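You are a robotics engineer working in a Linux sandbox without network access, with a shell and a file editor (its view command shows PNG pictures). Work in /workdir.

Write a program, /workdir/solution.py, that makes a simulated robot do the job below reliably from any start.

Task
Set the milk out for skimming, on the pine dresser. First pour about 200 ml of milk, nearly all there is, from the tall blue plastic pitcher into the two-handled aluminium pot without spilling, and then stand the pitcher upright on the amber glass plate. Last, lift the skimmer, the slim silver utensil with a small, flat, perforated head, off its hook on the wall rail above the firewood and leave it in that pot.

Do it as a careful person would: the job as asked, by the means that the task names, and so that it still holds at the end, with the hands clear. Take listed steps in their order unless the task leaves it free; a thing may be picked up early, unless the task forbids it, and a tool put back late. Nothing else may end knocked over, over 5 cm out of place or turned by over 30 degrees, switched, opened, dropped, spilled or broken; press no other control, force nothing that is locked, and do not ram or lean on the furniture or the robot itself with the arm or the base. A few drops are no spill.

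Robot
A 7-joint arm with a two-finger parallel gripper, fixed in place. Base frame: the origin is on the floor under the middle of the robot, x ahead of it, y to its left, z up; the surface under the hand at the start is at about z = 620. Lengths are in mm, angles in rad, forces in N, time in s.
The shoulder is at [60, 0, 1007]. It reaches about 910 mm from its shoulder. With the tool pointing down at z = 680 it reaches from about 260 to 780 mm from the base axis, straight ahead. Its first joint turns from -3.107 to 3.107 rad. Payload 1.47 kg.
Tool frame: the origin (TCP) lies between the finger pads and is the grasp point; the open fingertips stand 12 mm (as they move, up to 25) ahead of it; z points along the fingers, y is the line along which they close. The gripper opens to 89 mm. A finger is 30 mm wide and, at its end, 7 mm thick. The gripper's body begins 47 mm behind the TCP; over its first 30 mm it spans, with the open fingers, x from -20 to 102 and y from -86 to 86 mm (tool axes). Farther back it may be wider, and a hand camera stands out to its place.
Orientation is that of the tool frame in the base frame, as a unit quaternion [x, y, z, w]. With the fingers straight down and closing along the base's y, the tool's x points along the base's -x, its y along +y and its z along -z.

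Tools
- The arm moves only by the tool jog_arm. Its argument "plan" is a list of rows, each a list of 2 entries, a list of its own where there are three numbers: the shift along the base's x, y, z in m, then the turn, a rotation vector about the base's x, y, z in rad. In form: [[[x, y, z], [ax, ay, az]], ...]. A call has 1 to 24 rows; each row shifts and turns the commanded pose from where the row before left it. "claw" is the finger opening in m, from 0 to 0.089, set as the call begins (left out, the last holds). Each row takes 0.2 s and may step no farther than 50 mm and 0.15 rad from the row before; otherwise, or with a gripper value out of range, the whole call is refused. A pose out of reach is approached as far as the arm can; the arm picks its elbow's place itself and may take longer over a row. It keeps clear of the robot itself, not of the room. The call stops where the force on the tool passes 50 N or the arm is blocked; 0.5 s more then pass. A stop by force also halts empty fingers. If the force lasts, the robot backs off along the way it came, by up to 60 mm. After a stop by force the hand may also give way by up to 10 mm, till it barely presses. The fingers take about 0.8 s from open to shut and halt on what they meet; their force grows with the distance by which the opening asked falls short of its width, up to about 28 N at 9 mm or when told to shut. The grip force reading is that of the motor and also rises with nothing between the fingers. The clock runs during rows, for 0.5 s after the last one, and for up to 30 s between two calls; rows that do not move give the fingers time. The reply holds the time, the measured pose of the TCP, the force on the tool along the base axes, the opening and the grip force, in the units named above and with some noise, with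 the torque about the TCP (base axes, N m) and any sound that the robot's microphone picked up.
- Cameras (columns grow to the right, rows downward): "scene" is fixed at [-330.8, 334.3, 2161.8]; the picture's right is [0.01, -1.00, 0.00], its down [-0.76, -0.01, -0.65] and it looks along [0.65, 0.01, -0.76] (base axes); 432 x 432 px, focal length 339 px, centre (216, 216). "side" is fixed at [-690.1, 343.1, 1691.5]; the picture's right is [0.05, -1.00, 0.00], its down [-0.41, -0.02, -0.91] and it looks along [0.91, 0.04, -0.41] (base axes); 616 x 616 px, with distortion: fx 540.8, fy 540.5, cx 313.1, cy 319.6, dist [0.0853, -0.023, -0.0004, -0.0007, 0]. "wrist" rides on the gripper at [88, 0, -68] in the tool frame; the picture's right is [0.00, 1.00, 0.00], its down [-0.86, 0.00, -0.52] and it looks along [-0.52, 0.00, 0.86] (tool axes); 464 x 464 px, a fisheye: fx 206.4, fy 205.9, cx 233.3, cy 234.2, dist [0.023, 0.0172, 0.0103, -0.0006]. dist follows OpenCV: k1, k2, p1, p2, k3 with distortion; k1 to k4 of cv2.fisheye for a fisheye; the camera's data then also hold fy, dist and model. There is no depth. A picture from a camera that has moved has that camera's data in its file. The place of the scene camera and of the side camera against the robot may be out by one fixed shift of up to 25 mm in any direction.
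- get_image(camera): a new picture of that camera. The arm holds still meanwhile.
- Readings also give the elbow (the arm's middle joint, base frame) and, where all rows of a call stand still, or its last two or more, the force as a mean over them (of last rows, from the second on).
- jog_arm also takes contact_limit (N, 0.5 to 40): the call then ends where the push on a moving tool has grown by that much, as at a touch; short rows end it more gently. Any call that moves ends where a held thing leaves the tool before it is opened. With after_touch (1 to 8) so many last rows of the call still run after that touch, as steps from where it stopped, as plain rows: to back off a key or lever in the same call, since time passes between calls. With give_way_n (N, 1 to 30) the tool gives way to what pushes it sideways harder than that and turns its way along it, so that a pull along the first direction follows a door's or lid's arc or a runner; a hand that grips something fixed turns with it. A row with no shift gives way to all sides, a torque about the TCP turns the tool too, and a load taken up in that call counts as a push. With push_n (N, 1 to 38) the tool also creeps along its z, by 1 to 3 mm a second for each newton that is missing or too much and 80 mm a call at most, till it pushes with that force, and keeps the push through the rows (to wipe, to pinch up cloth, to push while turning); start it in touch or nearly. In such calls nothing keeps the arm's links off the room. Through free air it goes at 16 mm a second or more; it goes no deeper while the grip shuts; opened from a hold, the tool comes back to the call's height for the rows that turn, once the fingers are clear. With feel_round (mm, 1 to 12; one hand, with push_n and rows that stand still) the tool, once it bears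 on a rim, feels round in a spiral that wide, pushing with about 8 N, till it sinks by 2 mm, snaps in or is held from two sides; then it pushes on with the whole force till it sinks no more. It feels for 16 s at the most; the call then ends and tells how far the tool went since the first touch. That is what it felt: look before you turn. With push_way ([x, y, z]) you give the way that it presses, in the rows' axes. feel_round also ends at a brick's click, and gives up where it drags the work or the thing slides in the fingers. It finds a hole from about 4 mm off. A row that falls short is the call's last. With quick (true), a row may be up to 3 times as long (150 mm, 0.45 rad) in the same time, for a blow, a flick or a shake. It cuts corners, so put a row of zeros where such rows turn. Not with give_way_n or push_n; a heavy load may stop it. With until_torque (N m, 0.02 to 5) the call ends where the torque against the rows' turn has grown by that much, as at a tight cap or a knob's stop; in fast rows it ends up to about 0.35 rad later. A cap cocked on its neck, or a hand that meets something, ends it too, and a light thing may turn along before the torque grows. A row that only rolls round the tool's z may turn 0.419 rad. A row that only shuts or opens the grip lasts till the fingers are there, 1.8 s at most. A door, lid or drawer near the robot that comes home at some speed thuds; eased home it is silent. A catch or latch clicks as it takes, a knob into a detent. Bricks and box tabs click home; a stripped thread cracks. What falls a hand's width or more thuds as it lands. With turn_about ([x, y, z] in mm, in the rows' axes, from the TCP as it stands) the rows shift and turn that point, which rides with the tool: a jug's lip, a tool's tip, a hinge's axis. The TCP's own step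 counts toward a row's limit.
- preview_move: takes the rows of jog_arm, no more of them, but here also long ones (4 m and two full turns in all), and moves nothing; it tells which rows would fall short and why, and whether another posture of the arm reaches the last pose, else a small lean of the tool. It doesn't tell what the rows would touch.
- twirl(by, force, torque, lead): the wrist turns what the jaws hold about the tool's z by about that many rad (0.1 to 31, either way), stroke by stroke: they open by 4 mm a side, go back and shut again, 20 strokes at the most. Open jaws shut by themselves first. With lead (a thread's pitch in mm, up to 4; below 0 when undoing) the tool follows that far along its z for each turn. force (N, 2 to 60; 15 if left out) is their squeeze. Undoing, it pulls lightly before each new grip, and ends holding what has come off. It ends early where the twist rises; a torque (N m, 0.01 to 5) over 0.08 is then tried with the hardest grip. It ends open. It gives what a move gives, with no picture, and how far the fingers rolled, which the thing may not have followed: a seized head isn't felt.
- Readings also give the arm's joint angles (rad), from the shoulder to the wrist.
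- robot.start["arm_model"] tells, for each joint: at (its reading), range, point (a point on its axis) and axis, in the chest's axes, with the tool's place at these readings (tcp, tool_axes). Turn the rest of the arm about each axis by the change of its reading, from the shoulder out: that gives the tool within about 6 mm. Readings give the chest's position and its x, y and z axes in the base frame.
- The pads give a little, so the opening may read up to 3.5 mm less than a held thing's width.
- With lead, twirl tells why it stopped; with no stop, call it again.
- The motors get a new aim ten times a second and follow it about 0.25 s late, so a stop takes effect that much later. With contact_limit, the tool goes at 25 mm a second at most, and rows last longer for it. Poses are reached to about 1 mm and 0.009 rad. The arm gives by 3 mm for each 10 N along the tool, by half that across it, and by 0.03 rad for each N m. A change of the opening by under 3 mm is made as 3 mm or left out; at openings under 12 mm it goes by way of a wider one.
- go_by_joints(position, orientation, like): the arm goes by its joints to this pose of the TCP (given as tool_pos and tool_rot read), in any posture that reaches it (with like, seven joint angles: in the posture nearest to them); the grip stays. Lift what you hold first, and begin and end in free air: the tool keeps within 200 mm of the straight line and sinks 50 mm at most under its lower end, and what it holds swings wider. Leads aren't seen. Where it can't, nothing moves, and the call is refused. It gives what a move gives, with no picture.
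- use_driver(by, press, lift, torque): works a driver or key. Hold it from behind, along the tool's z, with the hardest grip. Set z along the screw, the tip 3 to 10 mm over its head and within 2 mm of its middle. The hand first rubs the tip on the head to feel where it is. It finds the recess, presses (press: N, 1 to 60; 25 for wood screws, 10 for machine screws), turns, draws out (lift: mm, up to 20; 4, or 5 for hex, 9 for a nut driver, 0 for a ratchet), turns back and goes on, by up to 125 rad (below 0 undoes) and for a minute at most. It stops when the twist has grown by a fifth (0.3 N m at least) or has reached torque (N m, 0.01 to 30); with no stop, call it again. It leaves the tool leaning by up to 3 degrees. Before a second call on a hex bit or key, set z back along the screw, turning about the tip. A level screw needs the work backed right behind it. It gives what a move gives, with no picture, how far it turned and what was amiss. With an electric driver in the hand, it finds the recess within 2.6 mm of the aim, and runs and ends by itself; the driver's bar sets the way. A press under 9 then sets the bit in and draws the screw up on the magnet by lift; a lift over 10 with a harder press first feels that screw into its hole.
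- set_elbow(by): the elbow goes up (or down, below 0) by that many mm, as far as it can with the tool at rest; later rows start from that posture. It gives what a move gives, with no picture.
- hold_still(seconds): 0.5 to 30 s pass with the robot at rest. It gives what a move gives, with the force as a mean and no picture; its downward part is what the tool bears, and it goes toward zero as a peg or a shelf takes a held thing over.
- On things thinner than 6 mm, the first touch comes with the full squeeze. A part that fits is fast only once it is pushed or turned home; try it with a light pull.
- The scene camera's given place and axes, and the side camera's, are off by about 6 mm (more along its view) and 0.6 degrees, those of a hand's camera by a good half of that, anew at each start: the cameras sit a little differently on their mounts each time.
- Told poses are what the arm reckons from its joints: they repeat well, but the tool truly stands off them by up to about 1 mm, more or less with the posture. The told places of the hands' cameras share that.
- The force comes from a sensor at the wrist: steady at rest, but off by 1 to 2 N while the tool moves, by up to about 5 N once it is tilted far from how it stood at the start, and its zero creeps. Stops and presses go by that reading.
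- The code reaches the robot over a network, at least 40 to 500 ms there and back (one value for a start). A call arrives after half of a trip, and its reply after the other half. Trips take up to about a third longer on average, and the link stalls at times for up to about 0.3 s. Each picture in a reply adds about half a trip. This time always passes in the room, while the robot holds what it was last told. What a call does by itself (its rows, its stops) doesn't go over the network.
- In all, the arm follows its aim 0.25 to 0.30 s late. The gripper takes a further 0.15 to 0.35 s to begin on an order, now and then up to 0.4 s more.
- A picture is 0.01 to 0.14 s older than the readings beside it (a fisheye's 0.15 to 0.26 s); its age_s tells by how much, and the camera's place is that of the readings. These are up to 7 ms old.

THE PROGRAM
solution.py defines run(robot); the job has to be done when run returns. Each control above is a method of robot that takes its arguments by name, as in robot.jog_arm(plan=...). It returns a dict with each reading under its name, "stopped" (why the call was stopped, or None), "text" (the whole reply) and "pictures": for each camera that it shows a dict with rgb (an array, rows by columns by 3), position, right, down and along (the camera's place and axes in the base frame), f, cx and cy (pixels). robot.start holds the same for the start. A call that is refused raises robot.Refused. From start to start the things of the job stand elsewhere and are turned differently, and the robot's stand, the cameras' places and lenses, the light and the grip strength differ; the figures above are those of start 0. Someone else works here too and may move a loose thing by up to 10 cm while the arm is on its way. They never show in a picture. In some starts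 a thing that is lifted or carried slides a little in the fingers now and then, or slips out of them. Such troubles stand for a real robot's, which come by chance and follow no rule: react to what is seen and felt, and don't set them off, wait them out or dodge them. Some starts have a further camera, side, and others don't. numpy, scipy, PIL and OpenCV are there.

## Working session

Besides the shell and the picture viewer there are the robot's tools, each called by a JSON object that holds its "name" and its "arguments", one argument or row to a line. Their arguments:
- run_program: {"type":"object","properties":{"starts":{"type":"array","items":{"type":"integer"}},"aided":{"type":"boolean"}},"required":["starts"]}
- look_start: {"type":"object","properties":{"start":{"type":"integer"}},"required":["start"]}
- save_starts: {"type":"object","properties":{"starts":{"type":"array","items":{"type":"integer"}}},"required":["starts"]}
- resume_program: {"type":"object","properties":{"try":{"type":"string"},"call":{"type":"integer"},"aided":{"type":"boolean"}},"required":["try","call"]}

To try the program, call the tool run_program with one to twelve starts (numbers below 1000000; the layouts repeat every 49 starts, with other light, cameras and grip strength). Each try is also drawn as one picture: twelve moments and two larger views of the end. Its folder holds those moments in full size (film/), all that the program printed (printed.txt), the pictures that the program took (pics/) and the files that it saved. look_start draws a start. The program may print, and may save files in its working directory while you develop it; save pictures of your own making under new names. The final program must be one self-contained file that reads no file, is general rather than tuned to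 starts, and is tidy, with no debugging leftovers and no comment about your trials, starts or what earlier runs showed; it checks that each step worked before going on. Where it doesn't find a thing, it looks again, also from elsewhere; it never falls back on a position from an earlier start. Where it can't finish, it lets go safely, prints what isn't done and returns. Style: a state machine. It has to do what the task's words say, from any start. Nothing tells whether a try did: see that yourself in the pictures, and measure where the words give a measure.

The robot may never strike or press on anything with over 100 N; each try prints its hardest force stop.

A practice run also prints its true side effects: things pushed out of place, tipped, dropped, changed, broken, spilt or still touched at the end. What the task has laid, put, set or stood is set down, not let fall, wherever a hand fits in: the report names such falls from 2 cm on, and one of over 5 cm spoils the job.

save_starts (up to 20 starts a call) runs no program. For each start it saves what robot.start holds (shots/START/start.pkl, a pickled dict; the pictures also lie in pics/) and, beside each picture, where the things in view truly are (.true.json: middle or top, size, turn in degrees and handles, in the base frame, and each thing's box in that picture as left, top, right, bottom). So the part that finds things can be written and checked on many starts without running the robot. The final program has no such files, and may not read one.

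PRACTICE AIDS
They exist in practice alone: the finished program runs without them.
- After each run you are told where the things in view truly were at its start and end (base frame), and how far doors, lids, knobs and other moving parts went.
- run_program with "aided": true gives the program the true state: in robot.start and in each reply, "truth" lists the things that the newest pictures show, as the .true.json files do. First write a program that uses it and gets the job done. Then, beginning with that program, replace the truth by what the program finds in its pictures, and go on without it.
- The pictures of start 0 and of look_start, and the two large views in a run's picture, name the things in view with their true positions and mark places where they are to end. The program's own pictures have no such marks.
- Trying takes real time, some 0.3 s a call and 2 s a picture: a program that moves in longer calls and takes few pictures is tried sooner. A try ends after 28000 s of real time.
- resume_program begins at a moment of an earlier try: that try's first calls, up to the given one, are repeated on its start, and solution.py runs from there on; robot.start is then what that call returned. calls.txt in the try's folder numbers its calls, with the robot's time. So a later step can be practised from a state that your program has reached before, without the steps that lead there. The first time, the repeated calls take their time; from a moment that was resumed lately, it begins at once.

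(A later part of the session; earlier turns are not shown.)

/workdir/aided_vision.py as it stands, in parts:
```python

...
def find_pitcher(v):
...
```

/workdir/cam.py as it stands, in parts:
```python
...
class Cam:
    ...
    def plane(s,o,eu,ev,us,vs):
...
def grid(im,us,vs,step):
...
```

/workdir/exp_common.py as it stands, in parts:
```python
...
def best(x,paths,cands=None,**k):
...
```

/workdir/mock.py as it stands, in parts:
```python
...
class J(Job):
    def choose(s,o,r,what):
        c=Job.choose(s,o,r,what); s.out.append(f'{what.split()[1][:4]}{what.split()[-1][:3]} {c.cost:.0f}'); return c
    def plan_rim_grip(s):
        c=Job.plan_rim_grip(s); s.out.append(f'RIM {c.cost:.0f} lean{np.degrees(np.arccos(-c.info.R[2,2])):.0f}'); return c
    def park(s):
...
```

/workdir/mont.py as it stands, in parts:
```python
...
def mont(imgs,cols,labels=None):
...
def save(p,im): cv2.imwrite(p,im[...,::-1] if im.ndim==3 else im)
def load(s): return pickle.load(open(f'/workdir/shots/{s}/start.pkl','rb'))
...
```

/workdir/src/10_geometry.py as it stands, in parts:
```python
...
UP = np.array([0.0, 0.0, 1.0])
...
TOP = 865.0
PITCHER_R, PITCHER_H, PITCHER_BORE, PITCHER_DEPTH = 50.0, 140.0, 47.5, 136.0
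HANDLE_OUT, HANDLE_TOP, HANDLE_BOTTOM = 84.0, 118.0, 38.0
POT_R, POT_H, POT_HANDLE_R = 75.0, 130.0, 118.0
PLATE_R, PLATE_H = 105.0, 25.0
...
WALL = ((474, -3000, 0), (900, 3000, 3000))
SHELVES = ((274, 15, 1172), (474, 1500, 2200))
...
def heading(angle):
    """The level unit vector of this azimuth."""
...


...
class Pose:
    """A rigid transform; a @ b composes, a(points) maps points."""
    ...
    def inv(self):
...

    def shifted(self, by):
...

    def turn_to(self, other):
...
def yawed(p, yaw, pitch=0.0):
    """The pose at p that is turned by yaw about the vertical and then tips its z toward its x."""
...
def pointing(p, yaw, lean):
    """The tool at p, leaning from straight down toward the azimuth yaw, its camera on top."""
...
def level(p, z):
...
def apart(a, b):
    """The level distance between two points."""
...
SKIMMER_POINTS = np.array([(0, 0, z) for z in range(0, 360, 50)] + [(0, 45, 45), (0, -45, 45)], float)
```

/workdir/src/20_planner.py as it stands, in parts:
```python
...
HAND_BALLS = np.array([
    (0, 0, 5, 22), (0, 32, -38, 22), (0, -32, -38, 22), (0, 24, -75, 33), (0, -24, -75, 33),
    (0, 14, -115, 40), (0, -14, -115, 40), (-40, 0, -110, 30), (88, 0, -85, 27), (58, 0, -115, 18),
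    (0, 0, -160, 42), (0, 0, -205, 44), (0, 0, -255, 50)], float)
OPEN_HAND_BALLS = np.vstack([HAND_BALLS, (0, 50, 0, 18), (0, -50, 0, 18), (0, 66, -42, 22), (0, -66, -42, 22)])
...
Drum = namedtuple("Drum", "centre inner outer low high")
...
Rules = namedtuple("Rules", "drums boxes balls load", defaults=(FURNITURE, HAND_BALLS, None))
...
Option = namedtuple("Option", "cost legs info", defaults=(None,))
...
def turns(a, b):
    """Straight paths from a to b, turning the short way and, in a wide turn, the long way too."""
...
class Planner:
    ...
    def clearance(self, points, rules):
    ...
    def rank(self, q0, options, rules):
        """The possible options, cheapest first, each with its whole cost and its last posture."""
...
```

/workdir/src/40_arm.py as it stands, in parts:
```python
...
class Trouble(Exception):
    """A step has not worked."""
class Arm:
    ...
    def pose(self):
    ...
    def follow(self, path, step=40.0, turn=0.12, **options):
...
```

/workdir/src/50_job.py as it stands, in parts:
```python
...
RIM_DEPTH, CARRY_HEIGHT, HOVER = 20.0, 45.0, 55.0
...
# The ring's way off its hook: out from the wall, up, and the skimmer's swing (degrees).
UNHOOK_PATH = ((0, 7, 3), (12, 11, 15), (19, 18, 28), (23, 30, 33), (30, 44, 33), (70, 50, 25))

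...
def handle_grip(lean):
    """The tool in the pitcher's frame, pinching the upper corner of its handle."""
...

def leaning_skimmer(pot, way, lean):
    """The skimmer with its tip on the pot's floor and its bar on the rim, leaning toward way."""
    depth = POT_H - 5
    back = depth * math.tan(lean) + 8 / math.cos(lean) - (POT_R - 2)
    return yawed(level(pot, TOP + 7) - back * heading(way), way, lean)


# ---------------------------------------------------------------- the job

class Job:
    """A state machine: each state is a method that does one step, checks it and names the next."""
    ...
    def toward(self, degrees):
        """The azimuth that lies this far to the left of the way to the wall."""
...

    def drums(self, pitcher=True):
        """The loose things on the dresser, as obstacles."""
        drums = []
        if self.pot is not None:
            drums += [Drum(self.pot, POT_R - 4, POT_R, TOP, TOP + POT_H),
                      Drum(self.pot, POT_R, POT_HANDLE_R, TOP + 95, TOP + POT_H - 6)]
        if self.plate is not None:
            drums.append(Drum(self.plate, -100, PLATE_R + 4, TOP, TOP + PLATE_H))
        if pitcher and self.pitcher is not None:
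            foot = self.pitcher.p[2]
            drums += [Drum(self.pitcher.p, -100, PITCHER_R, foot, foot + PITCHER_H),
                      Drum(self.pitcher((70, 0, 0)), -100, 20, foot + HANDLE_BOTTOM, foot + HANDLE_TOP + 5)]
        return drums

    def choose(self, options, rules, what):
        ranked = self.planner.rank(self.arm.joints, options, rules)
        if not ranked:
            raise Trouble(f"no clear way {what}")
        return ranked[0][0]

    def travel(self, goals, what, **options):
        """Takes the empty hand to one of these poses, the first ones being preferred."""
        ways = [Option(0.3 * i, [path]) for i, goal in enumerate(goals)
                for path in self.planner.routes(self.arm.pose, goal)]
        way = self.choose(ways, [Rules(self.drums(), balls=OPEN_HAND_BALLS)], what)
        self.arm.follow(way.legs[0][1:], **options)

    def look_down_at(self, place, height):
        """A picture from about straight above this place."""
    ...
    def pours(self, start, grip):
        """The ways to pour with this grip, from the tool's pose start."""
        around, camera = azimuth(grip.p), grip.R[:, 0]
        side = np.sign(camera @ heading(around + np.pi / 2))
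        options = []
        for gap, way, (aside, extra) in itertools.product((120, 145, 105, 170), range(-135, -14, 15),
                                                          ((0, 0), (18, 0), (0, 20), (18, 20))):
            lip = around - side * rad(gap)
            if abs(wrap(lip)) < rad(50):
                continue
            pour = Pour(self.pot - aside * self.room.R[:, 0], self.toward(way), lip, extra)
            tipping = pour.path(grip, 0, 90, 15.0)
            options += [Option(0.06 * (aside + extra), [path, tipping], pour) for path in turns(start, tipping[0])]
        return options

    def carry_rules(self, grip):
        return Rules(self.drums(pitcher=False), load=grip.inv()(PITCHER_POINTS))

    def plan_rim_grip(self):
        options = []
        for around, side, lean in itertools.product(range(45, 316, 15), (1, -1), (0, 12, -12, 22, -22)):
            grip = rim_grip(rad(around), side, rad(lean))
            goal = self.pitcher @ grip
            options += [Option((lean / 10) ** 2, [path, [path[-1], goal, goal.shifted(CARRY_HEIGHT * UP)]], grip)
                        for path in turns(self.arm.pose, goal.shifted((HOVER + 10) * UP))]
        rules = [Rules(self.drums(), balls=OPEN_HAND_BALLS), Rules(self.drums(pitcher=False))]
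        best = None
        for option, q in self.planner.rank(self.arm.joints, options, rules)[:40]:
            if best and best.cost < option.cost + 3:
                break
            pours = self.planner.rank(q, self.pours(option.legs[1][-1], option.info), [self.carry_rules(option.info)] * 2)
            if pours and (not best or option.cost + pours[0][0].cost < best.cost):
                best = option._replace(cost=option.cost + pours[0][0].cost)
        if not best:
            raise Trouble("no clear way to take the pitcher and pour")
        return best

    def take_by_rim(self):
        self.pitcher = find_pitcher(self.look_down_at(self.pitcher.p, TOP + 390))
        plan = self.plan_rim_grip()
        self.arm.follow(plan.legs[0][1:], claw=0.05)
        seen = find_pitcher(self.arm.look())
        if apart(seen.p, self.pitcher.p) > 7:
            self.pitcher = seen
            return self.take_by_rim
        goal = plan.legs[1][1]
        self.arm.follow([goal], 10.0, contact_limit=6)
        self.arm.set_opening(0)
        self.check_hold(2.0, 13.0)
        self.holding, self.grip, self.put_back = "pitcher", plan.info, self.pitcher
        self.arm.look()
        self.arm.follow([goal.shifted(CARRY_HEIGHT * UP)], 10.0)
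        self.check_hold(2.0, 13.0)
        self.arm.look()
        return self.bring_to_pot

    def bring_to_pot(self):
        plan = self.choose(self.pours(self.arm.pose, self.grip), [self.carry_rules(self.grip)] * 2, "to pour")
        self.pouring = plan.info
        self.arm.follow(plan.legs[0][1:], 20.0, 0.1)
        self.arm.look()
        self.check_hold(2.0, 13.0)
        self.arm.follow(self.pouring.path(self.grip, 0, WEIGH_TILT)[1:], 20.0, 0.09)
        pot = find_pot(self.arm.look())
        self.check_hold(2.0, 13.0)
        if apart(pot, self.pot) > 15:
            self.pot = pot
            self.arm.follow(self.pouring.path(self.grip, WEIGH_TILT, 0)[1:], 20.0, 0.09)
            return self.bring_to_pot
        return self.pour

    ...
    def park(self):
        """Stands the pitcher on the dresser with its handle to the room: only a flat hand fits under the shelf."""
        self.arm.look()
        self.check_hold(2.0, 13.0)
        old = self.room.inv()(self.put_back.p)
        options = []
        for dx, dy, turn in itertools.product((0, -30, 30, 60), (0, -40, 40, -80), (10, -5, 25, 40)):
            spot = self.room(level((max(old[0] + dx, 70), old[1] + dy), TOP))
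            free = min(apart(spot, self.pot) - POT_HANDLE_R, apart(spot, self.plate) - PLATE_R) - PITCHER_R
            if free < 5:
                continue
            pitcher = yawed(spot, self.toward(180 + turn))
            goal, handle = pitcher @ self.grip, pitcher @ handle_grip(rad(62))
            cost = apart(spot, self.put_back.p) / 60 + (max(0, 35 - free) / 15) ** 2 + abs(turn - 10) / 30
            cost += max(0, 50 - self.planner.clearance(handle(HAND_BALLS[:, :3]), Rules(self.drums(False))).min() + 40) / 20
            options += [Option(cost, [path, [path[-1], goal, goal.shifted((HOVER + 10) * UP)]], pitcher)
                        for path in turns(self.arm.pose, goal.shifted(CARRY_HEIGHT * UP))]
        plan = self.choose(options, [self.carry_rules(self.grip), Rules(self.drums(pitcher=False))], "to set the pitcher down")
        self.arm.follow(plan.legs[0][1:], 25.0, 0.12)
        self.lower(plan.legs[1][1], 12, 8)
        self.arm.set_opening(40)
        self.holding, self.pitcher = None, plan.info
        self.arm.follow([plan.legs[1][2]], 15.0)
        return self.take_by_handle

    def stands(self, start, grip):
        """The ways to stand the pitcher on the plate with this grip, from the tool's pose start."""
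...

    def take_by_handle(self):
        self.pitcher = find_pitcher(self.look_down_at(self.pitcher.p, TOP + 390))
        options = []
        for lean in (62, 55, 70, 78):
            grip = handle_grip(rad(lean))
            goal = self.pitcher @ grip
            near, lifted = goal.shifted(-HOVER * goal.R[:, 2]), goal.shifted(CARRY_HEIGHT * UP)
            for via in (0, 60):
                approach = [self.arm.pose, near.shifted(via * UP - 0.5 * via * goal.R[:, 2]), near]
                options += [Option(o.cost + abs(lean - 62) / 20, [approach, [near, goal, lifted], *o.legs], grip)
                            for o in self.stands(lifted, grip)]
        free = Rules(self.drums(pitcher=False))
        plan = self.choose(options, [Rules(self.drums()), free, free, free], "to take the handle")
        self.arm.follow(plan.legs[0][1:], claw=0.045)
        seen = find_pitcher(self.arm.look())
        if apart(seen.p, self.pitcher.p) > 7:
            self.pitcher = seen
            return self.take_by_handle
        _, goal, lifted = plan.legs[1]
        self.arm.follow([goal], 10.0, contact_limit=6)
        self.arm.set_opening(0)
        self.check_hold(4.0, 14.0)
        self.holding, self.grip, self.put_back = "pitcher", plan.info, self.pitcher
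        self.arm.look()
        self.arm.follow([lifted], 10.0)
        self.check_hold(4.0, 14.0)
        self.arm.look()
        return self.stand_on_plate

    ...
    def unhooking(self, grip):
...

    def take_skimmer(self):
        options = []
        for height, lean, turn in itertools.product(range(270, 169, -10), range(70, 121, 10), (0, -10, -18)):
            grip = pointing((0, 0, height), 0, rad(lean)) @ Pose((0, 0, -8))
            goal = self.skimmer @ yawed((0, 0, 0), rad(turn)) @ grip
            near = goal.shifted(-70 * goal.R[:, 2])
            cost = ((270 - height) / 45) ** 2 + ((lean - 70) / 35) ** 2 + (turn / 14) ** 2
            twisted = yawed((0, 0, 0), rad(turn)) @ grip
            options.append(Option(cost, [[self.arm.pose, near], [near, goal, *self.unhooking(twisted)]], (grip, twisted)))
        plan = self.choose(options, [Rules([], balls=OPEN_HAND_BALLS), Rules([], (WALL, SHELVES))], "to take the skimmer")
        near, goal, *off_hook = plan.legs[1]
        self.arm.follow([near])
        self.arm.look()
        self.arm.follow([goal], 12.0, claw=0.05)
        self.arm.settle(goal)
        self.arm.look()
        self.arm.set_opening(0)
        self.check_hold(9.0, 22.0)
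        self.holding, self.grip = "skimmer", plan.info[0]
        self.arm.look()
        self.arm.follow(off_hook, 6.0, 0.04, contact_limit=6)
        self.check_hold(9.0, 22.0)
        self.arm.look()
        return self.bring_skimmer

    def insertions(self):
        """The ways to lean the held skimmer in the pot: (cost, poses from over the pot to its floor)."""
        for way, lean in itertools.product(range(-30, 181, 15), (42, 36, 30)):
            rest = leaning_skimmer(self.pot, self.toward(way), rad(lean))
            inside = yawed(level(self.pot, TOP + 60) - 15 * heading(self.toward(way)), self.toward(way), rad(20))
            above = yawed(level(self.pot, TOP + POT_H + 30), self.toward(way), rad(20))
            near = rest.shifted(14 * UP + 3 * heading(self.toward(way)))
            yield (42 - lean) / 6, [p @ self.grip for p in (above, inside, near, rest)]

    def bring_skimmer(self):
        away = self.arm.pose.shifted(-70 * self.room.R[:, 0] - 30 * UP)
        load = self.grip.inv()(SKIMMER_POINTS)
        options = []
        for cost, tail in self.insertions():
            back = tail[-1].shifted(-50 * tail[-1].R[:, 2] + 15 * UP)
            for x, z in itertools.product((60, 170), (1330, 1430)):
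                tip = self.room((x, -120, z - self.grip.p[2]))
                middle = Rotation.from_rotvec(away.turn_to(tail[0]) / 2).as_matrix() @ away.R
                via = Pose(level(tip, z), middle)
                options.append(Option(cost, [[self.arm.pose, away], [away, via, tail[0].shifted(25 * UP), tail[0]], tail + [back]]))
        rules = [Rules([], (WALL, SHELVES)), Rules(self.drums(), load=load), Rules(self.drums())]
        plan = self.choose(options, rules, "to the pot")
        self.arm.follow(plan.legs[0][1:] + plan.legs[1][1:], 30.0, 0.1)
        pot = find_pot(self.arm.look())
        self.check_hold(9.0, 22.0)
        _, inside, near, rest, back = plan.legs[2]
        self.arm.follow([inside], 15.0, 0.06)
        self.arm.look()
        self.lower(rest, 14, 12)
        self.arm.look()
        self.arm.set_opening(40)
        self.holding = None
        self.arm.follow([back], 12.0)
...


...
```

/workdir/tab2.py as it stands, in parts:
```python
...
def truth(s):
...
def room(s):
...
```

View /workdir/v/a.png

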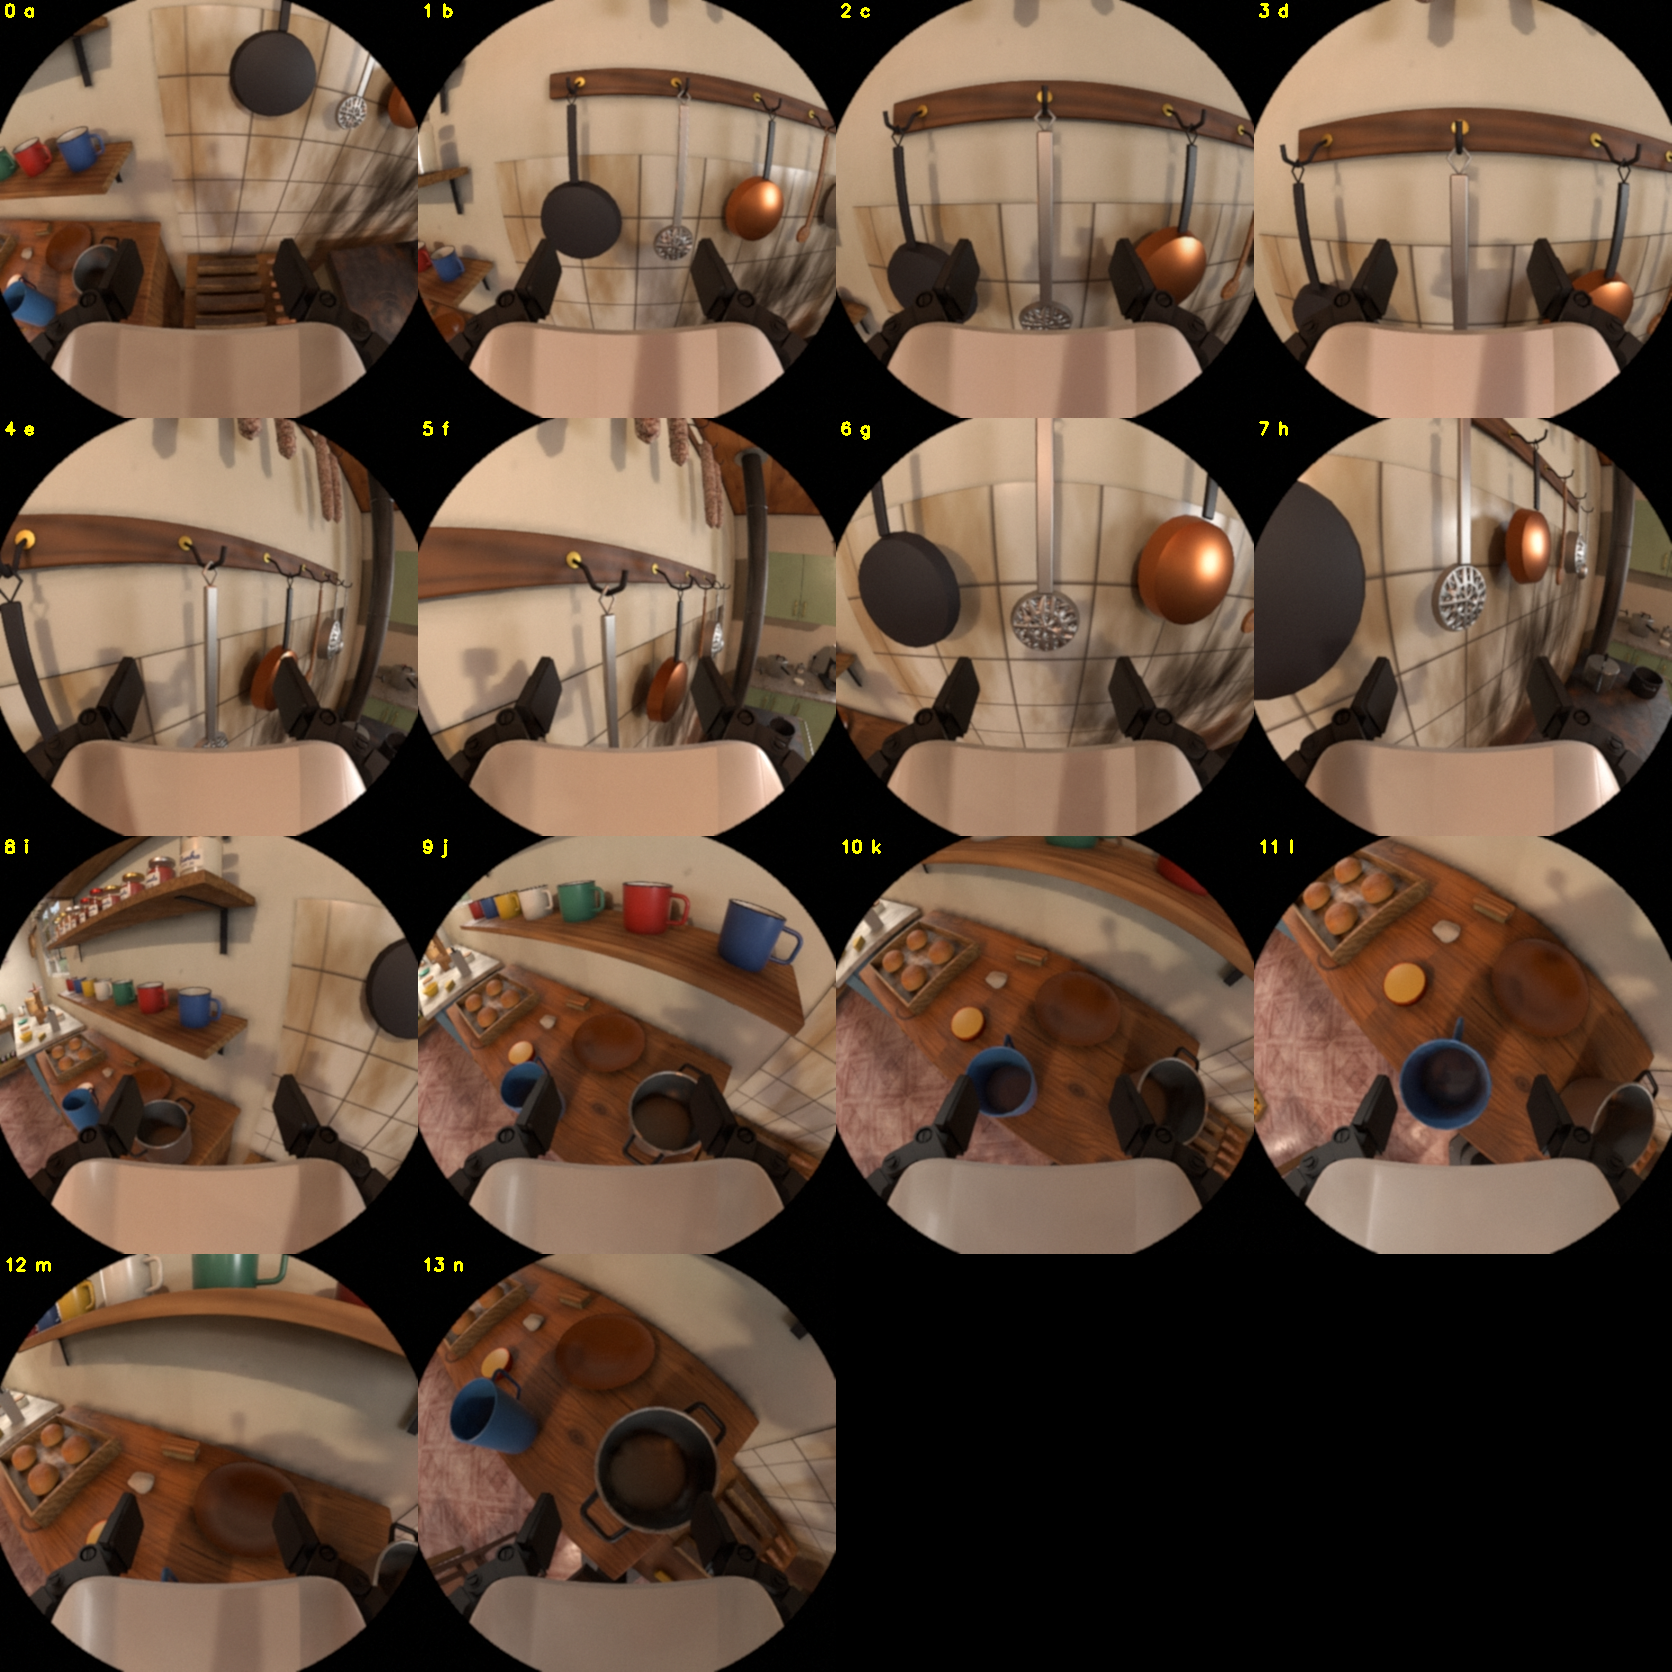

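```bash
cd /workdir && cat > t1.py <<'E'
import pickle,numpy as np,cv2
from mont import *; from cam import *
L=pickle.load(open('runs/004_start19/log.pkl','rb'))
ims=[]
for i in (2,3):
    c=Cam(L[i]['pic']); us=np.arange(-40,40,0.16); vs=np.arange(1680,1580,-0.16)
    ims.append(grid(c.plane((676,-330,0),(0,-1,0),(0,0,1),us,vs),us,vs,10)); print(c.o)
for i in (4,5):
    c=Cam(L[i]['pic']); us=np.arange(-40,40,0.16); vs=np.arange(1680,1580,-0.16)
    ims.append(grid(c.plane((676,-330,0),(1,0,0),(0,0,1),us,vs),us,vs,10)); print(c.o)
save('v/a.png',mont(ims,4))
E
python t1.py
```

```text
[ 464.2 -328.6 1561.6]
[ 499.  -331.8 1593.5]
[ 503.6 -190.8 1601.7]
[ 544.1 -192.  1631.7]
```

View /workdir/v/a.png

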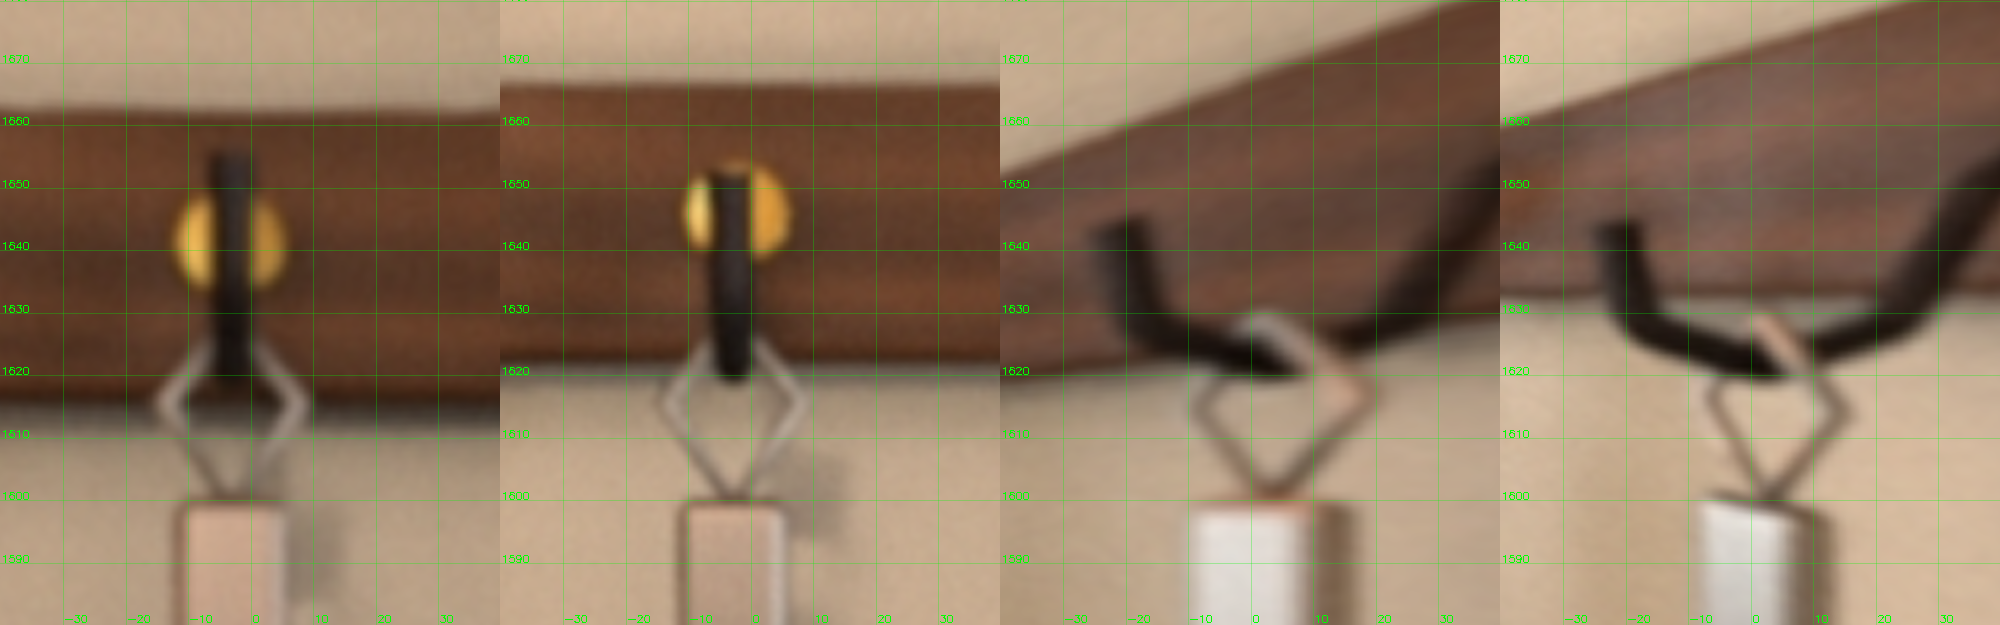

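```bash
cd /workdir && cat > t2.py <<'E'
import numpy as np, tab2, heapq
# clearance map of ring vs hook
def seg(a,b,n): return np.linspace(a,b,n)
ringp=np.concatenate([seg((0,0,1599),(0,10.5,1616),14),seg((0,10.5,1616),(0,0,1629),14)])-(0,0,1615)
bar=np.array([(x,0,1600-1615-z) for x in np.linspace(-6.5,6.5,6) for z in (0,3,6)])
H=np.array([(24,0,1628),(0,0,1623),(-18,0,1627),(-22,0,1644)],float)
def dist(P):
    d=1e9
    for k,(a,b) in enumerate(zip(H,H[1:])):
        u=(b-a)/np.linalg.norm(b-a); t=(P-a)@u; L=np.linalg.norm(b-a)
        rad=np.linalg.norm(P-a-t[...,None]*u,axis=-1)
        if k==2: dd=np.where(t>L,np.hypot(np.maximum(rad-3,0),t-L),np.hypot(rad,np.minimum(t,0))-3)
        else: dd=np.hypot(rad,t-np.clip(t,0,L))-3
        d=np.minimum(d,dd)
    return d
outs=np.arange(0,40,.5); ups=np.arange(0,45,.5)
for s in (0,5,10,15,20,25,33):
    c,sn=np.cos(np.radians(s)),np.sin(np.radians(s)); R=np.array([[c,0,sn],[0,1,0],[-sn,0,c]])
    O=np.stack(np.broadcast_arrays(-outs[:,None],0,1615+ups[None]),-1)[:,:,None]
    C=np.minimum(dist(O+ringp@R.T).min(-1)-1.25,dist(O+bar@R.T).min(-1))
    st=(0,14); best={st:C[st]}; pq=[(-C[st],0,st)]; par={st:None}
    while pq:
        v,g,n=heapq.heappop(pq)
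        if n[0]==len(outs)-1: break
        for d in ((1,0),(0,1),(1,1),(0,-1),(-1,0)):
            m=(n[0]+d[0],n[1]+d[1])
            if 0<=m[0]<len(outs) and 0<=m[1]<len(ups) and m not in best:
                best[m]=min(-v,C[m]); par[m]=n; heapq.heappush(pq,(-best[m],-C[m],m))
    path=[]
    while n: path.append(n); n=par[n]
    path=path[::-1]
    print(s,'clear %.1f'%-v,[(float(outs[i]),float(ups[j]),round(float(C[i,j]),1)) for i,j in path[::8]])
D=[]
for s in range(49):
    o,a,R=tab2.room(s); d=R.T@(o-(60,0)); D.append((int(np.hypot(*d)),int(d[0]),int(d[1]),s))
print(sorted(D))
E
python t2.py
```

```text
0 clear 0.0 [(0.0, 7.0, 3.8), (3.5, 8.5, 4.2), (7.5, 9.5, 4.2), (11.5, 10.5, 4.1), (14.5, 14.5, 2.4), (17.5, 18.5, 0.7), (21.5, 21.5, 0.5), (25.0, 22.0, 1.8), (28.5, 21.5, 3.8), (32.5, 21.5, 6.7), (36.5, 21.5, 10.2)]
5 clear 0.4 [(0.0, 7.0, 3.8), (4.0, 8.5, 4.3), (8.0, 9.5, 4.3), (12.0, 10.5, 4.2), (15.0, 14.0, 2.8), (18.0, 18.0, 1.1), (21.0, 22.0, 0.9), (25.0, 23.0, 1.9), (29.0, 23.0, 4.3), (33.0, 23.5, 7.6), (37.0, 23.5, 11.3)]
10 clear 0.9 [(0.0, 7.0, 3.7), (4.0, 8.5, 4.3), (8.0, 9.5, 4.3), (12.0, 10.5, 4.2), (15.5, 13.5, 3.1), (18.5, 17.5, 1.4), (20.5, 21.5, 1.0), (24.0, 23.5, 1.8), (28.0, 24.5, 4.0), (32.0, 26.0, 7.4), (36.0, 27.0, 11.0)]
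15 clear 1.5 [(0.0, 7.0, 3.5), (4.0, 8.5, 4.3), (8.0, 9.5, 4.3), (12.0, 10.5, 4.2), (15.5, 13.0, 3.4), (18.5, 17.0, 2.0), (20.0, 21.0, 1.6), (23.0, 24.0, 1.9), (27.0, 26.0, 4.0), (31.0, 28.0, 7.4), (35.0, 29.5, 10.9), (39.0, 30.5, 14.6)]
20 clear 2.0 [(0.0, 7.0, 3.3), (4.0, 8.5, 4.3), (8.0, 9.5, 4.3), (12.0, 10.5, 4.2), (16.0, 12.5, 3.7), (18.5, 16.5, 2.4), (20.0, 20.5, 2.1), (22.0, 24.0, 2.1), (26.0, 27.0, 4.1), (30.0, 29.5, 7.5), (34.0, 31.5, 10.9), (38.0, 32.5, 14.5)]
25 clear 2.5 [(0.0, 7.0, 3.0), (4.0, 8.5, 4.2), (8.0, 9.5, 4.2), (12.0, 10.5, 4.2), (16.0, 11.5, 4.1), (18.5, 15.5, 2.9), (19.5, 19.5, 2.6), (20.5, 23.5, 2.6), (24.5, 27.5, 4.0), (28.5, 30.5, 7.0), (32.5, 32.5, 10.1), (36.5, 35.0, 13.9)]
33 clear 2.5 [(0.0, 7.0, 2.5), (4.0, 8.5, 4.1), (8.0, 9.5, 4.1), (12.0, 10.5, 4.1), (16.0, 11.5, 4.1), (18.5, 15.0, 3.3), (19.5, 19.0, 3.2), (20.5, 23.0, 3.2), (22.5, 27.0, 3.6), (26.0, 30.0, 5.6), (30.0, 33.0, 8.5), (34.0, 37.0, 12.7), (38.0, 38.5, 16.7)]
[(624, 583, -222, 22), (698, 616, -330, 1), (698, 616, -330, 3), (698, 616, -330, 6), (698, 616, -330, 7), (698, 616, -330, 15), (698, 616, -330, 19), (698, 616, -330, 38), (698, 616, -330, 41), (722, 666, -280, 5), (723, 616, -380, 4), (723, 616, -380, 9), (723, 616, -380, 21), (723, 616, -380, 29), (734, 632, -372, 13), (734, 632, -372, 20), (734, 632, -372, 24), (734, 632, -372, 26), (734, 632, -372, 28), (734, 632, -372, 31), (734, 632, -372, 34), (734, 632, -372, 37), (734, 632, -372, 46), (734, 632, -372, 47), (751, 616, -430, 8), (751, 616, -430, 10), (751, 616, -430, 11), (751, 616, -430, 14), (751, 616, -430, 16), (751, 616, -430, 18), (751, 616, -430, 23), (751, 616, -430, 25), (751, 616, -430, 30), (751, 616, -430, 32), (751, 616, -430, 33), (751, 616, -430, 40), (751, 616, -430, 42), (751, 616, -430, 43), (751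, 616, -430, 44), (751, 616, -430, 45), (761, 633, -422, 36), (761, 633, -422, 39), (766, 666, -380, 2), (769, 632, -437, 0), (769, 632, -437, 12), (769, 632, -437, 17), (769, 632, -437, 27), (769, 632, -437, 35), (769, 632, -437, 48)]
```

```bash
cd /workdir && python - <<'E'
import tab2
T=tab2.truth(19)
for k in T: print({a:b for a,b in T[k].items() if a not in('box',)})
E
python - <<'E'
import re
p='/workdir/src/50_job.py'; s=open(p).read()
a=s.index("UNHOOK_PATH ="); b=s.index("\n",a)
s=s[:a]+"UNHOOK_PATH = ((0, 7, 3), (12, 10.5, 10), (15.5, 13.5, 13), (18.5, 17.5, 14), (20.5, 22, 14), (24, 25, 14),\n               (34, 30, 13), (55, 30, 8))"+s[b:]
a=s.index("def leaning_skimmer"); b=s.index("# ---------------------------------------------------------------- the job")
s=s[:a]+'''def leaning_skimmer(pot, way, lean):
    """The skimmer with its tip on the pot's floor and its bar on the rim, leaning toward way or back."""
    out = POT_R - 2 - 8 / math.cos(lean) - (POT_H - 5) * math.tan(abs(lean))
    return yawed(level(pot, TOP + 5) + np.sign(lean) * out * heading(way), way, lean)


'''+s[b:]
# choose with a sequel
a=s.index("    def choose("); b=s.index("    def travel(")
s=s[:a]+'''    def choose(self, options, rules, what, sequel=None):
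        """The cheapest option. sequel(option) gives the options and rules of the step after it."""
        best = None
        for option, q in self.planner.rank(self.arm.joints, options, rules)[:40]:
            if not sequel:
                return option
            if best and best.cost < option.cost + 3:
                break
            for following, _ in self.planner.rank(q, *sequel(option))[:1]:
                if not best or option.cost + following.cost < best.cost:
                    best = option._replace(cost=option.cost + following.cost)
        if not best:
            raise Trouble(f"no clear way {what}")
        return best

'''+s[b:]
s=s.replace('''            options += [Option(0.06 * (aside + extra), [path, tipping], pour) for path in turns(start, tipping[0])]
        return options
''','''            options += [Option(0.06 * (aside + extra), [path, tipping], pour) for path in turns(start, tipping[0])]
        return options, [self.carry_rules(grip)] * 2
''')
a=s.index("        best = None\n        for option, q in self.planner.rank(self.arm.joints, options, rules)[:40]:\n            if best and"); b=s.index("    def take_by_rim(")
s=s[:a]+'''        return self.choose(options, rules, "to take the pitcher and pour", lambda o: self.pours(o.legs[1][-1], o.info))

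'''+s[b:]
s=s.replace('''self.choose(self.pours(self.arm.pose, self.grip), [self.carry_rules(self.grip)] * 2, "to pour")''','''self.choose(*self.pours(self.arm.pose, self.grip), "to pour")''')
s=s.replace('''    def drums(self, pitcher=True):
        """The loose things on the dresser, as obstacles."""''','''    def drums(self, pitcher):
        """The loose things on the dresser as obstacles, with a pitcher in this pose."""''')
s=s.replace('''        if pitcher and self.pitcher is not None:
            foot = self.pitcher.p[2]
            drums += [Drum(self.pitcher.p, -100, PITCHER_R, foot, foot + PITCHER_H),
                      Drum(self.pitcher((70, 0, 0)), -100, 20, foot + HANDLE_BOTTOM, foot + HANDLE_TOP + 5)]''','''        if pitcher is not None:
            foot = pitcher.p[2]
            drums += [Drum(pitcher.p, -100, PITCHER_R, foot, foot + PITCHER_H),
                      Drum(pitcher((70, 0, 0)), -100, 20, foot + HANDLE_BOTTOM, foot + HANDLE_TOP + 5)]''')
s=s.replace("self.drums(pitcher=False)","self.drums(None)").replace("self.drums(False)","self.drums(None)").replace("self.drums()","self.drums(self.pitcher)")
a=s.index("        old = self.room.inv()(self.put_back.p)"); b=s.index("        self.arm.follow(plan.legs[0][1:], 25.0, 0.12)")
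s=s[:a]+'''        old, here = self.room.inv()(self.put_back.p), self.arm.pose
        options = []
        for dx, dy, turn in itertools.product((0, -30, 30, 60), (0, -40, 40, -80), (-10, 10, 30, 50)):
            spot = self.room(level((max(old[0] + dx, 70), old[1] + dy), TOP))
            free = min(apart(spot, self.pot) - POT_HANDLE_R, apart(spot, self.plate) - PLATE_R) - PITCHER_R
            if free < 5:
                continue
            pitcher = yawed(spot, self.toward(180 + turn))
            goal = pitcher @ self.grip
            hand = (pitcher @ handle_grip(rad(62)))(HAND_BALLS[:, :3])
            room_for_hand = (self.planner.clearance(hand, Rules(self.drums(None))) - HAND_BALLS[:, 3]).min()
            cost = apart(spot, self.put_back.p) / 60 + (max(0, 35 - free) / 15) ** 2 + (max(0, 40 - room_for_hand) / 12) ** 2
            for rise in (0, 70):
                over = goal.shifted((CARRY_HEIGHT + rise) * UP)
                there = here.shifted(level(spot, 0) - level((here @ self.grip.inv()).p, 0) + rise * UP)
                ways = [[here, *path] for path in turns(there, over)] + turns(here.shifted(rise * UP), over)
                options += [Option(cost + rise / 70, [[here, *way], [over, goal, goal.shifted((HOVER + 10) * UP)]], pitcher)
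                            for way in ways]
        plan = self.choose(options, [self.carry_rules(self.grip), Rules(self.drums(None))], "to set the pitcher down",
                           lambda o: self.handle_grips(o.legs[1][-1], o.info))
'''+s[b:]
a=s.index("    def take_by_handle("); b=s.index("        self.arm.follow(plan.legs[0][1:], claw=0.045)")
s=s[:a]+'''    def handle_grips(self, start, pitcher):
        """The ways to take a pitcher by its handle and stand it on the plate."""
        options = []
        for lean, via in itertools.product((62, 55, 48, 70, 78), (0, 60)):
            grip = handle_grip(rad(lean))
            goal = pitcher @ grip
            near, lifted = goal.shifted(-HOVER * goal.R[:, 2]), goal.shifted(CARRY_HEIGHT * UP)
            for approach in turns(start, near.shifted(via * UP - 0.5 * via * goal.R[:, 2])):
                options += [Option(o.cost + abs(lean - 62) / 20, [approach + [near], [near, goal, lifted], *o.legs], grip)
                            for o in self.stands(lifted, grip)]
        return options, [Rules(self.drums(pitcher))] + [Rules(self.drums(None))] * 3

    def take_by_handle(self):
        self.pitcher = find_pitcher(self.look_down_at(self.pitcher.p, TOP + 390))
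        plan = self.choose(*self.handle_grips(self.arm.pose, self.pitcher), "to take the handle")
'''+s[b:]
a=s.index("    def take_skimmer("); b=s.index("        near, goal, *off_hook = plan.legs[1]")
s=s[:a]+'''    def take_skimmer(self):
        options = []
        for height, lean, turn in itertools.product(range(270, 149, -12), range(80, 121, 8), (0, -10, -18)):
            grip = pointing((0, 0, height), 0, rad(lean)) @ Pose((0, 0, -8))
            twisted = yawed((0, 0, 0), rad(turn)) @ grip
            goal = self.skimmer @ twisted
            near = goal.shifted(-70 * goal.R[:, 2])
            cost = ((270 - height) / 50) ** 2 + ((lean - 80) / 20) ** 2 + (turn / 14) ** 2
            options.append(Option(cost, [[self.arm.pose, near], [near, goal, *self.unhooking(twisted)]], (grip, twisted)))
        plan = self.choose(options, [Rules([], balls=OPEN_HAND_BALLS), Rules([], (WALL, SHELVES))], "to take the skimmer",
                           lambda o: self.insertions(o.legs[1][-1], o.info[0]))
'''+s[b:]
a=s.index("    def insertions("); b=s.index("        self.arm.follow(plan.legs[0][1:] + plan.legs[1][1:], 30.0, 0.1)")
s=s[:a]+'''    def insertions(self, start, grip):
        """The ways to lean the skimmer in the pot, from the tool's pose start."""
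        away = start.shifted(-70 * self.room.R[:, 0] - 30 * UP)
        options = []
        for way, lean in itertools.product(range(-30, 136, 15), (42, 34, 26, -19, -26)):
            way, lean = self.toward(way), rad(lean)
            rest = leaning_skimmer(self.pot, way, lean)
            entry = np.clip(lean, rad(-5), rad(20))
            middle = level(self.pot, 0) - 70 * math.tan(entry) * heading(way)
            above, inside = (yawed(middle + (TOP + z) * UP, way, entry) @ grip for z in (POT_H + 35, 45))
            near = rest.shifted(14 * UP) @ grip
            back = (rest @ grip).shifted(10 * UP - 55 * near.R[:, 2])
            for x in (60, 170):
                turned = Rotation.from_rotvec(away.turn_to(above) / 2).as_matrix() @ away.R
                via = Pose(self.room((x, -150, (away.p[2] + above.p[2]) / 2 + 20)), turned)
                options.append(Option((rad(42) - abs(lean)) / rad(15), [[start, away], [away, via, above.shifted(20 * UP), above],
                                                       [above, inside, near], [near, rest @ grip, back]], math.degrees(lean)))
        load, drums = grip.inv()(SKIMMER_POINTS), self.drums(self.pitcher)
        return options, [Rules([], (WALL, SHELVES)), Rules(drums, load=load), Rules(drums, load=load[4:8]), Rules(drums)]

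    def bring_skimmer(self):
        plan = self.choose(*self.insertions(self.arm.pose, self.grip), "to the pot")
'''+s[b:]
s=s.replace("        _, inside, near, rest, back = plan.legs[2]\n","        (_, inside, near), (_, rest, back) = plan.legs[2:]\n")
open(p,'w').write(s)
p='/workdir/mock.py'; s=open(p).read()
s=s.replace('''    def choose(s,o,r,what):
        c=Job.choose(s,o,r,what); s.out.append(f'{what.split()[1][:4]}{what.split()[-1][:3]} {c.cost:.0f}'); return c''','''    def choose(s,o,r,what,*a):
        c=Job.choose(s,o,r,what,*a)
        if 'look' not in what or c.cost>3: s.out.append(f'{what.split()[-1][:4]} {c.cost:.0f}'+(f' L{c.info:.0f}' if what=='to the pot' else ''))
        return c''')
s=s.replace("s.out.append(f'RIM {c.cost:.0f} lean","s.out.append(f'lean")
open(p,'w').write(s)
E
export OMP_NUM_THREADS=1; (python mock.py $(seq 0 2 48) > m1.txt 2>&1 & python mock.py $(seq 1 2 48) > m2.txt 2>&1; wait); sort -n m1.txt m2.txt | cut -c1-200
```

```text
{'name': 'water pitcher', 'centre': [356.0, 553.0, 935.0], 'size': [139.0, 100.0, 140.0], 'yaw': 32.0, 'tilt': 0, 'foot_top_z': [865.0, 1005.0]}
{'name': 'milk boiler', 'centre': [470.0, 290.0, 930.0], 'size': [231.0, 150.0, 130.0], 'yaw': 177.0, 'tilt': 0, 'foot_top_z': [865.0, 995.0]}
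{'name': 'amber plate', 'centre': [595.0, 539.0, 877.0], 'size': [216.0, 205.0, 25.0], 'yaw': -100.0, 'tilt': 0, 'foot_top_z': [865.0, 890.0]}
{'name': 'skimmer', 'centre': [676.0, -330.0, 1453.0], 'size': [90.0, 13.0, 352.0], 'yaw': -90.0, 'tilt': 0, 'foot_top_z': [1277.0, 1629.0]}
{'name': 'iron skillet', 'centre': [676.0, -130.0, 1454.0], 'size': [180.0, 31.0, 350.0], 'yaw': -90.0, 'tilt': 0, 'foot_top_z': [1279.0, 1629.0]}
{'name': 'enamel mug', 'centre': [644.0, 283.0, 1239.0], 'size': [115.0, 77.0, 78.0], 'yaw': -90.0, 'tilt': 0, 'foot_top_z': [1200.0, 1278.0]}
0 pour 5 lean0 pour 1 down 6 hand 4 plat 2 skim 23 [h184 l104] pot 13 L34 33s
1 pour 8 lean12 pour 3 FAIL no clear way to set the pitcher down[ 0.31  0.63  0.95  1.29 -0.54  1.26  0.17] 3s
2 pour 7 lean12 pour 2 down 4 hand 3 plat 1 FAIL no clear way to take the skimmer[ 0.84 -0.89 -1.07  1.88 -0.88 -0.01  0.11] 23s
3 pour 6 lean0 pour 2 down 24 hand 4 plat 1 skim 11 [h198 l88] pot 3 L-19 9s
4 pour 5 lean0 pour 2 down 3 hand 3 plat 1 skim 16 [h232 l104] pot 10 L-19 abov 10 26s
5 pour 6 lean12 pour 1 down 4 hand 3 plat 1 skim 8 [h197 l96] pot 2 L26 11s
6 pour 6 lean0 pour 3 down 4 hand 3 plat 1 skim 7 [h221 l96] pot 1 L34 7s
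7 pour 4 lean0 pour 1 down 5 hand 3 plat 1 skim 7 [h221 l96] pot 1 L34 30s
8 pour 5 lean0 pour 2 down 3 hand 3 plat 1 FAIL no clear way to take the skimmer[ 0.68 -0.92 -0.95  1.92  0.02  0.07 -0.74] 21s
9 pour 5 lean0 pour 1 down 4 hand 3 plat 1 skim 8 [h220 l104] pot 1 L34 12s
10 pour 4 lean0 pour 1 down 4 hand 3 plat 1 skim 14 [h219 l112] pot 2 L34 12s
11 pour 4 lean0 pour 1 down 3 hand 3 plat 1 skim 13 [h196 l104] pot 4 L34 11s
12 pour 5 lean0 pour 1 down 6 hand 4 plat 1 skim 18 [h196 l104] pot 4 L34 36s
13 pour 6 lean0 pour 2 down 4 hand 3 plat 1 skim 15 [h232 l104] pot 6 L-19 abov 5 28s
14 pour 6 lean0 pour 3 down 4 hand 3 plat 1 skim 29 [h231 l112] pot 16 L-19 abov 8 41s
15 pour 5 lean0 pour 1 down 4 hand 3 plat 1 skim 11 [h244 l104] pot 3 L-19 17s
16 pour 5 lean0 pour 1 down 5 hand 3 plat 1 skim 12 [h196 l104] pot 4 L34 12s
17 pour 5 lean0 pour 1 down 6 hand 3 plat 1 skim 18 [h196 l104] pot 4 L34 24s
18 pour 5 lean0 pour 1 down 3 hand 3 plat 1 skim 12 [h196 l104] pot 4 L34 10s
19 pour 5 lean0 pour 2 down 4 hand 3 plat 1 skim 9 [h221 l96] pot 3 L-19 8s
20 pour 4 lean0 pour 1 down 5 hand 4 plat 1 skim 8 [h220 l104] pot 1 L34 17s
21 pour 4 lean0 pour 1 down 5 hand 7 plat 3 skim 9 [h208 l104] pot 1 L34 26s
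22 pour 8 lean12 pour 3 down 4 hand 4 plat 1 skim 4 [h245 l96] pot 0 L42 8s
23 pour 4 lean0 pour 1 down 5 hand 3 plat 1 skim 11 [h208 l104] pot 2 L34 34s
24 pour 5 lean0 pour 1 down 4 hand 4 plat 1 skim 8 [h220 l104] pot 1 L34 13s
25 pour 5 lean0 pour 1 down 5 hand 3 plat 1 skim 12 [h196 l104] pot 4 L34 7s
26 pour 5 lean0 pour 1 down 4 hand 5 plat 1 skim 9 [h220 l104] pot 1 L34 12s
27 pour 10 lean0 pour 6 down 8 hand 7 plat 1 skim 18 [h196 l104] pot 4 L34 33s
28 pour 5 lean0 pour 1 FAIL no clear way to set the pitcher down[ 0.44  0.09 -0.06  1.75  0.01  1.3  -0.41] 3s
29 pour 6 lean0 pour 3 down 4 hand 3 plat 1 skim 29 [h232 l104] pot 22 L-19 abov 23 25s
30 pour 5 lean0 pour 2 down 4 hand 3 plat 1 skim 11 [h208 l104] pot 2 L34 23s
31 pour 4 lean0 pour 1 down 3 hand 3 plat 1 skim 8 [h220 l104] pot 1 L34 8s
32 pour 5 lean0 pour 1 down 4 hand 3 plat 1 skim 12 [h196 l104] pot 4 L34 12s
33 pour 4 lean0 pour 1 down 5 hand 3 plat 1 skim 12 [h208 l104] pot 2 L34 23s
34 pour 4 lean0 pour 1 down 5 hand 4 plat 1 skim 8 [h220 l104] pot 1 L34 28s
35 pour 4 lean0 pour 1 down 4 hand 3 plat 1 skim 18 [h196 l104] pot 4 L34 34s
36 pour 5 lean0 pour 1 down 4 hand 3 plat 1 skim 13 [h196 l104] pot 4 L34 31s
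37 pour 5 lean0 pour 1 down 3 hand 3 plat 1 skim 14 [h232 l104] pot 5 L-19 22s
38 pour 5 lean0 pour 2 down 4 hand 3 plat 1 skim 9 [h221 l96] pot 3 L34 8s
39 pour 6 lean0 pour 2 down 3 hand 3 plat 1 FAIL no clear way to take the skimmer[ 0.54 -1.57 -0.67  1.77 -1.7   0.73  0.24] 19s
40 pour 4 lean0 pour 1 down 3 hand 3 plat 1 skim 14 [h208 l104] pot 5 L34 15s
41 pour 5 lean0 pour 1 down 4 hand 3 plat 1 skim 7 [h221 l96] pot 1 L34 13s
42 pour 5 lean0 pour 1 down 4 hand 3 plat 1 skim 12 [h196 l104] pot 4 L34 20s
43 pour 5 lean0 pour 1 down 4 hand 3 plat 1 skim 12 [h196 l104] pot 4 L34 19s
44 pour 5 lean0 pour 1 down 4 hand 3 plat 1 skim 13 [h219 l112] pot 2 L34 23s
45 pour 6 lean0 pour 3 down 4 hand 3 plat 1 skim 51 [h220 l104] pot 43 L-19 abov 10 38s
46 pour 5 lean0 pour 1 down 4 hand 3 plat 1 skim 14 [h232 l104] pot 5 L-19 23s
47 pour 4 lean0 pour 1 down 5 hand 3 plat 1 skim 8 [h220 l104] pot 1 L34 13s
48 pour 4 lean0 pour 1 down 4 hand 3 plat 1 skim 18 [h196 l104] pot 4 L34 22s
```

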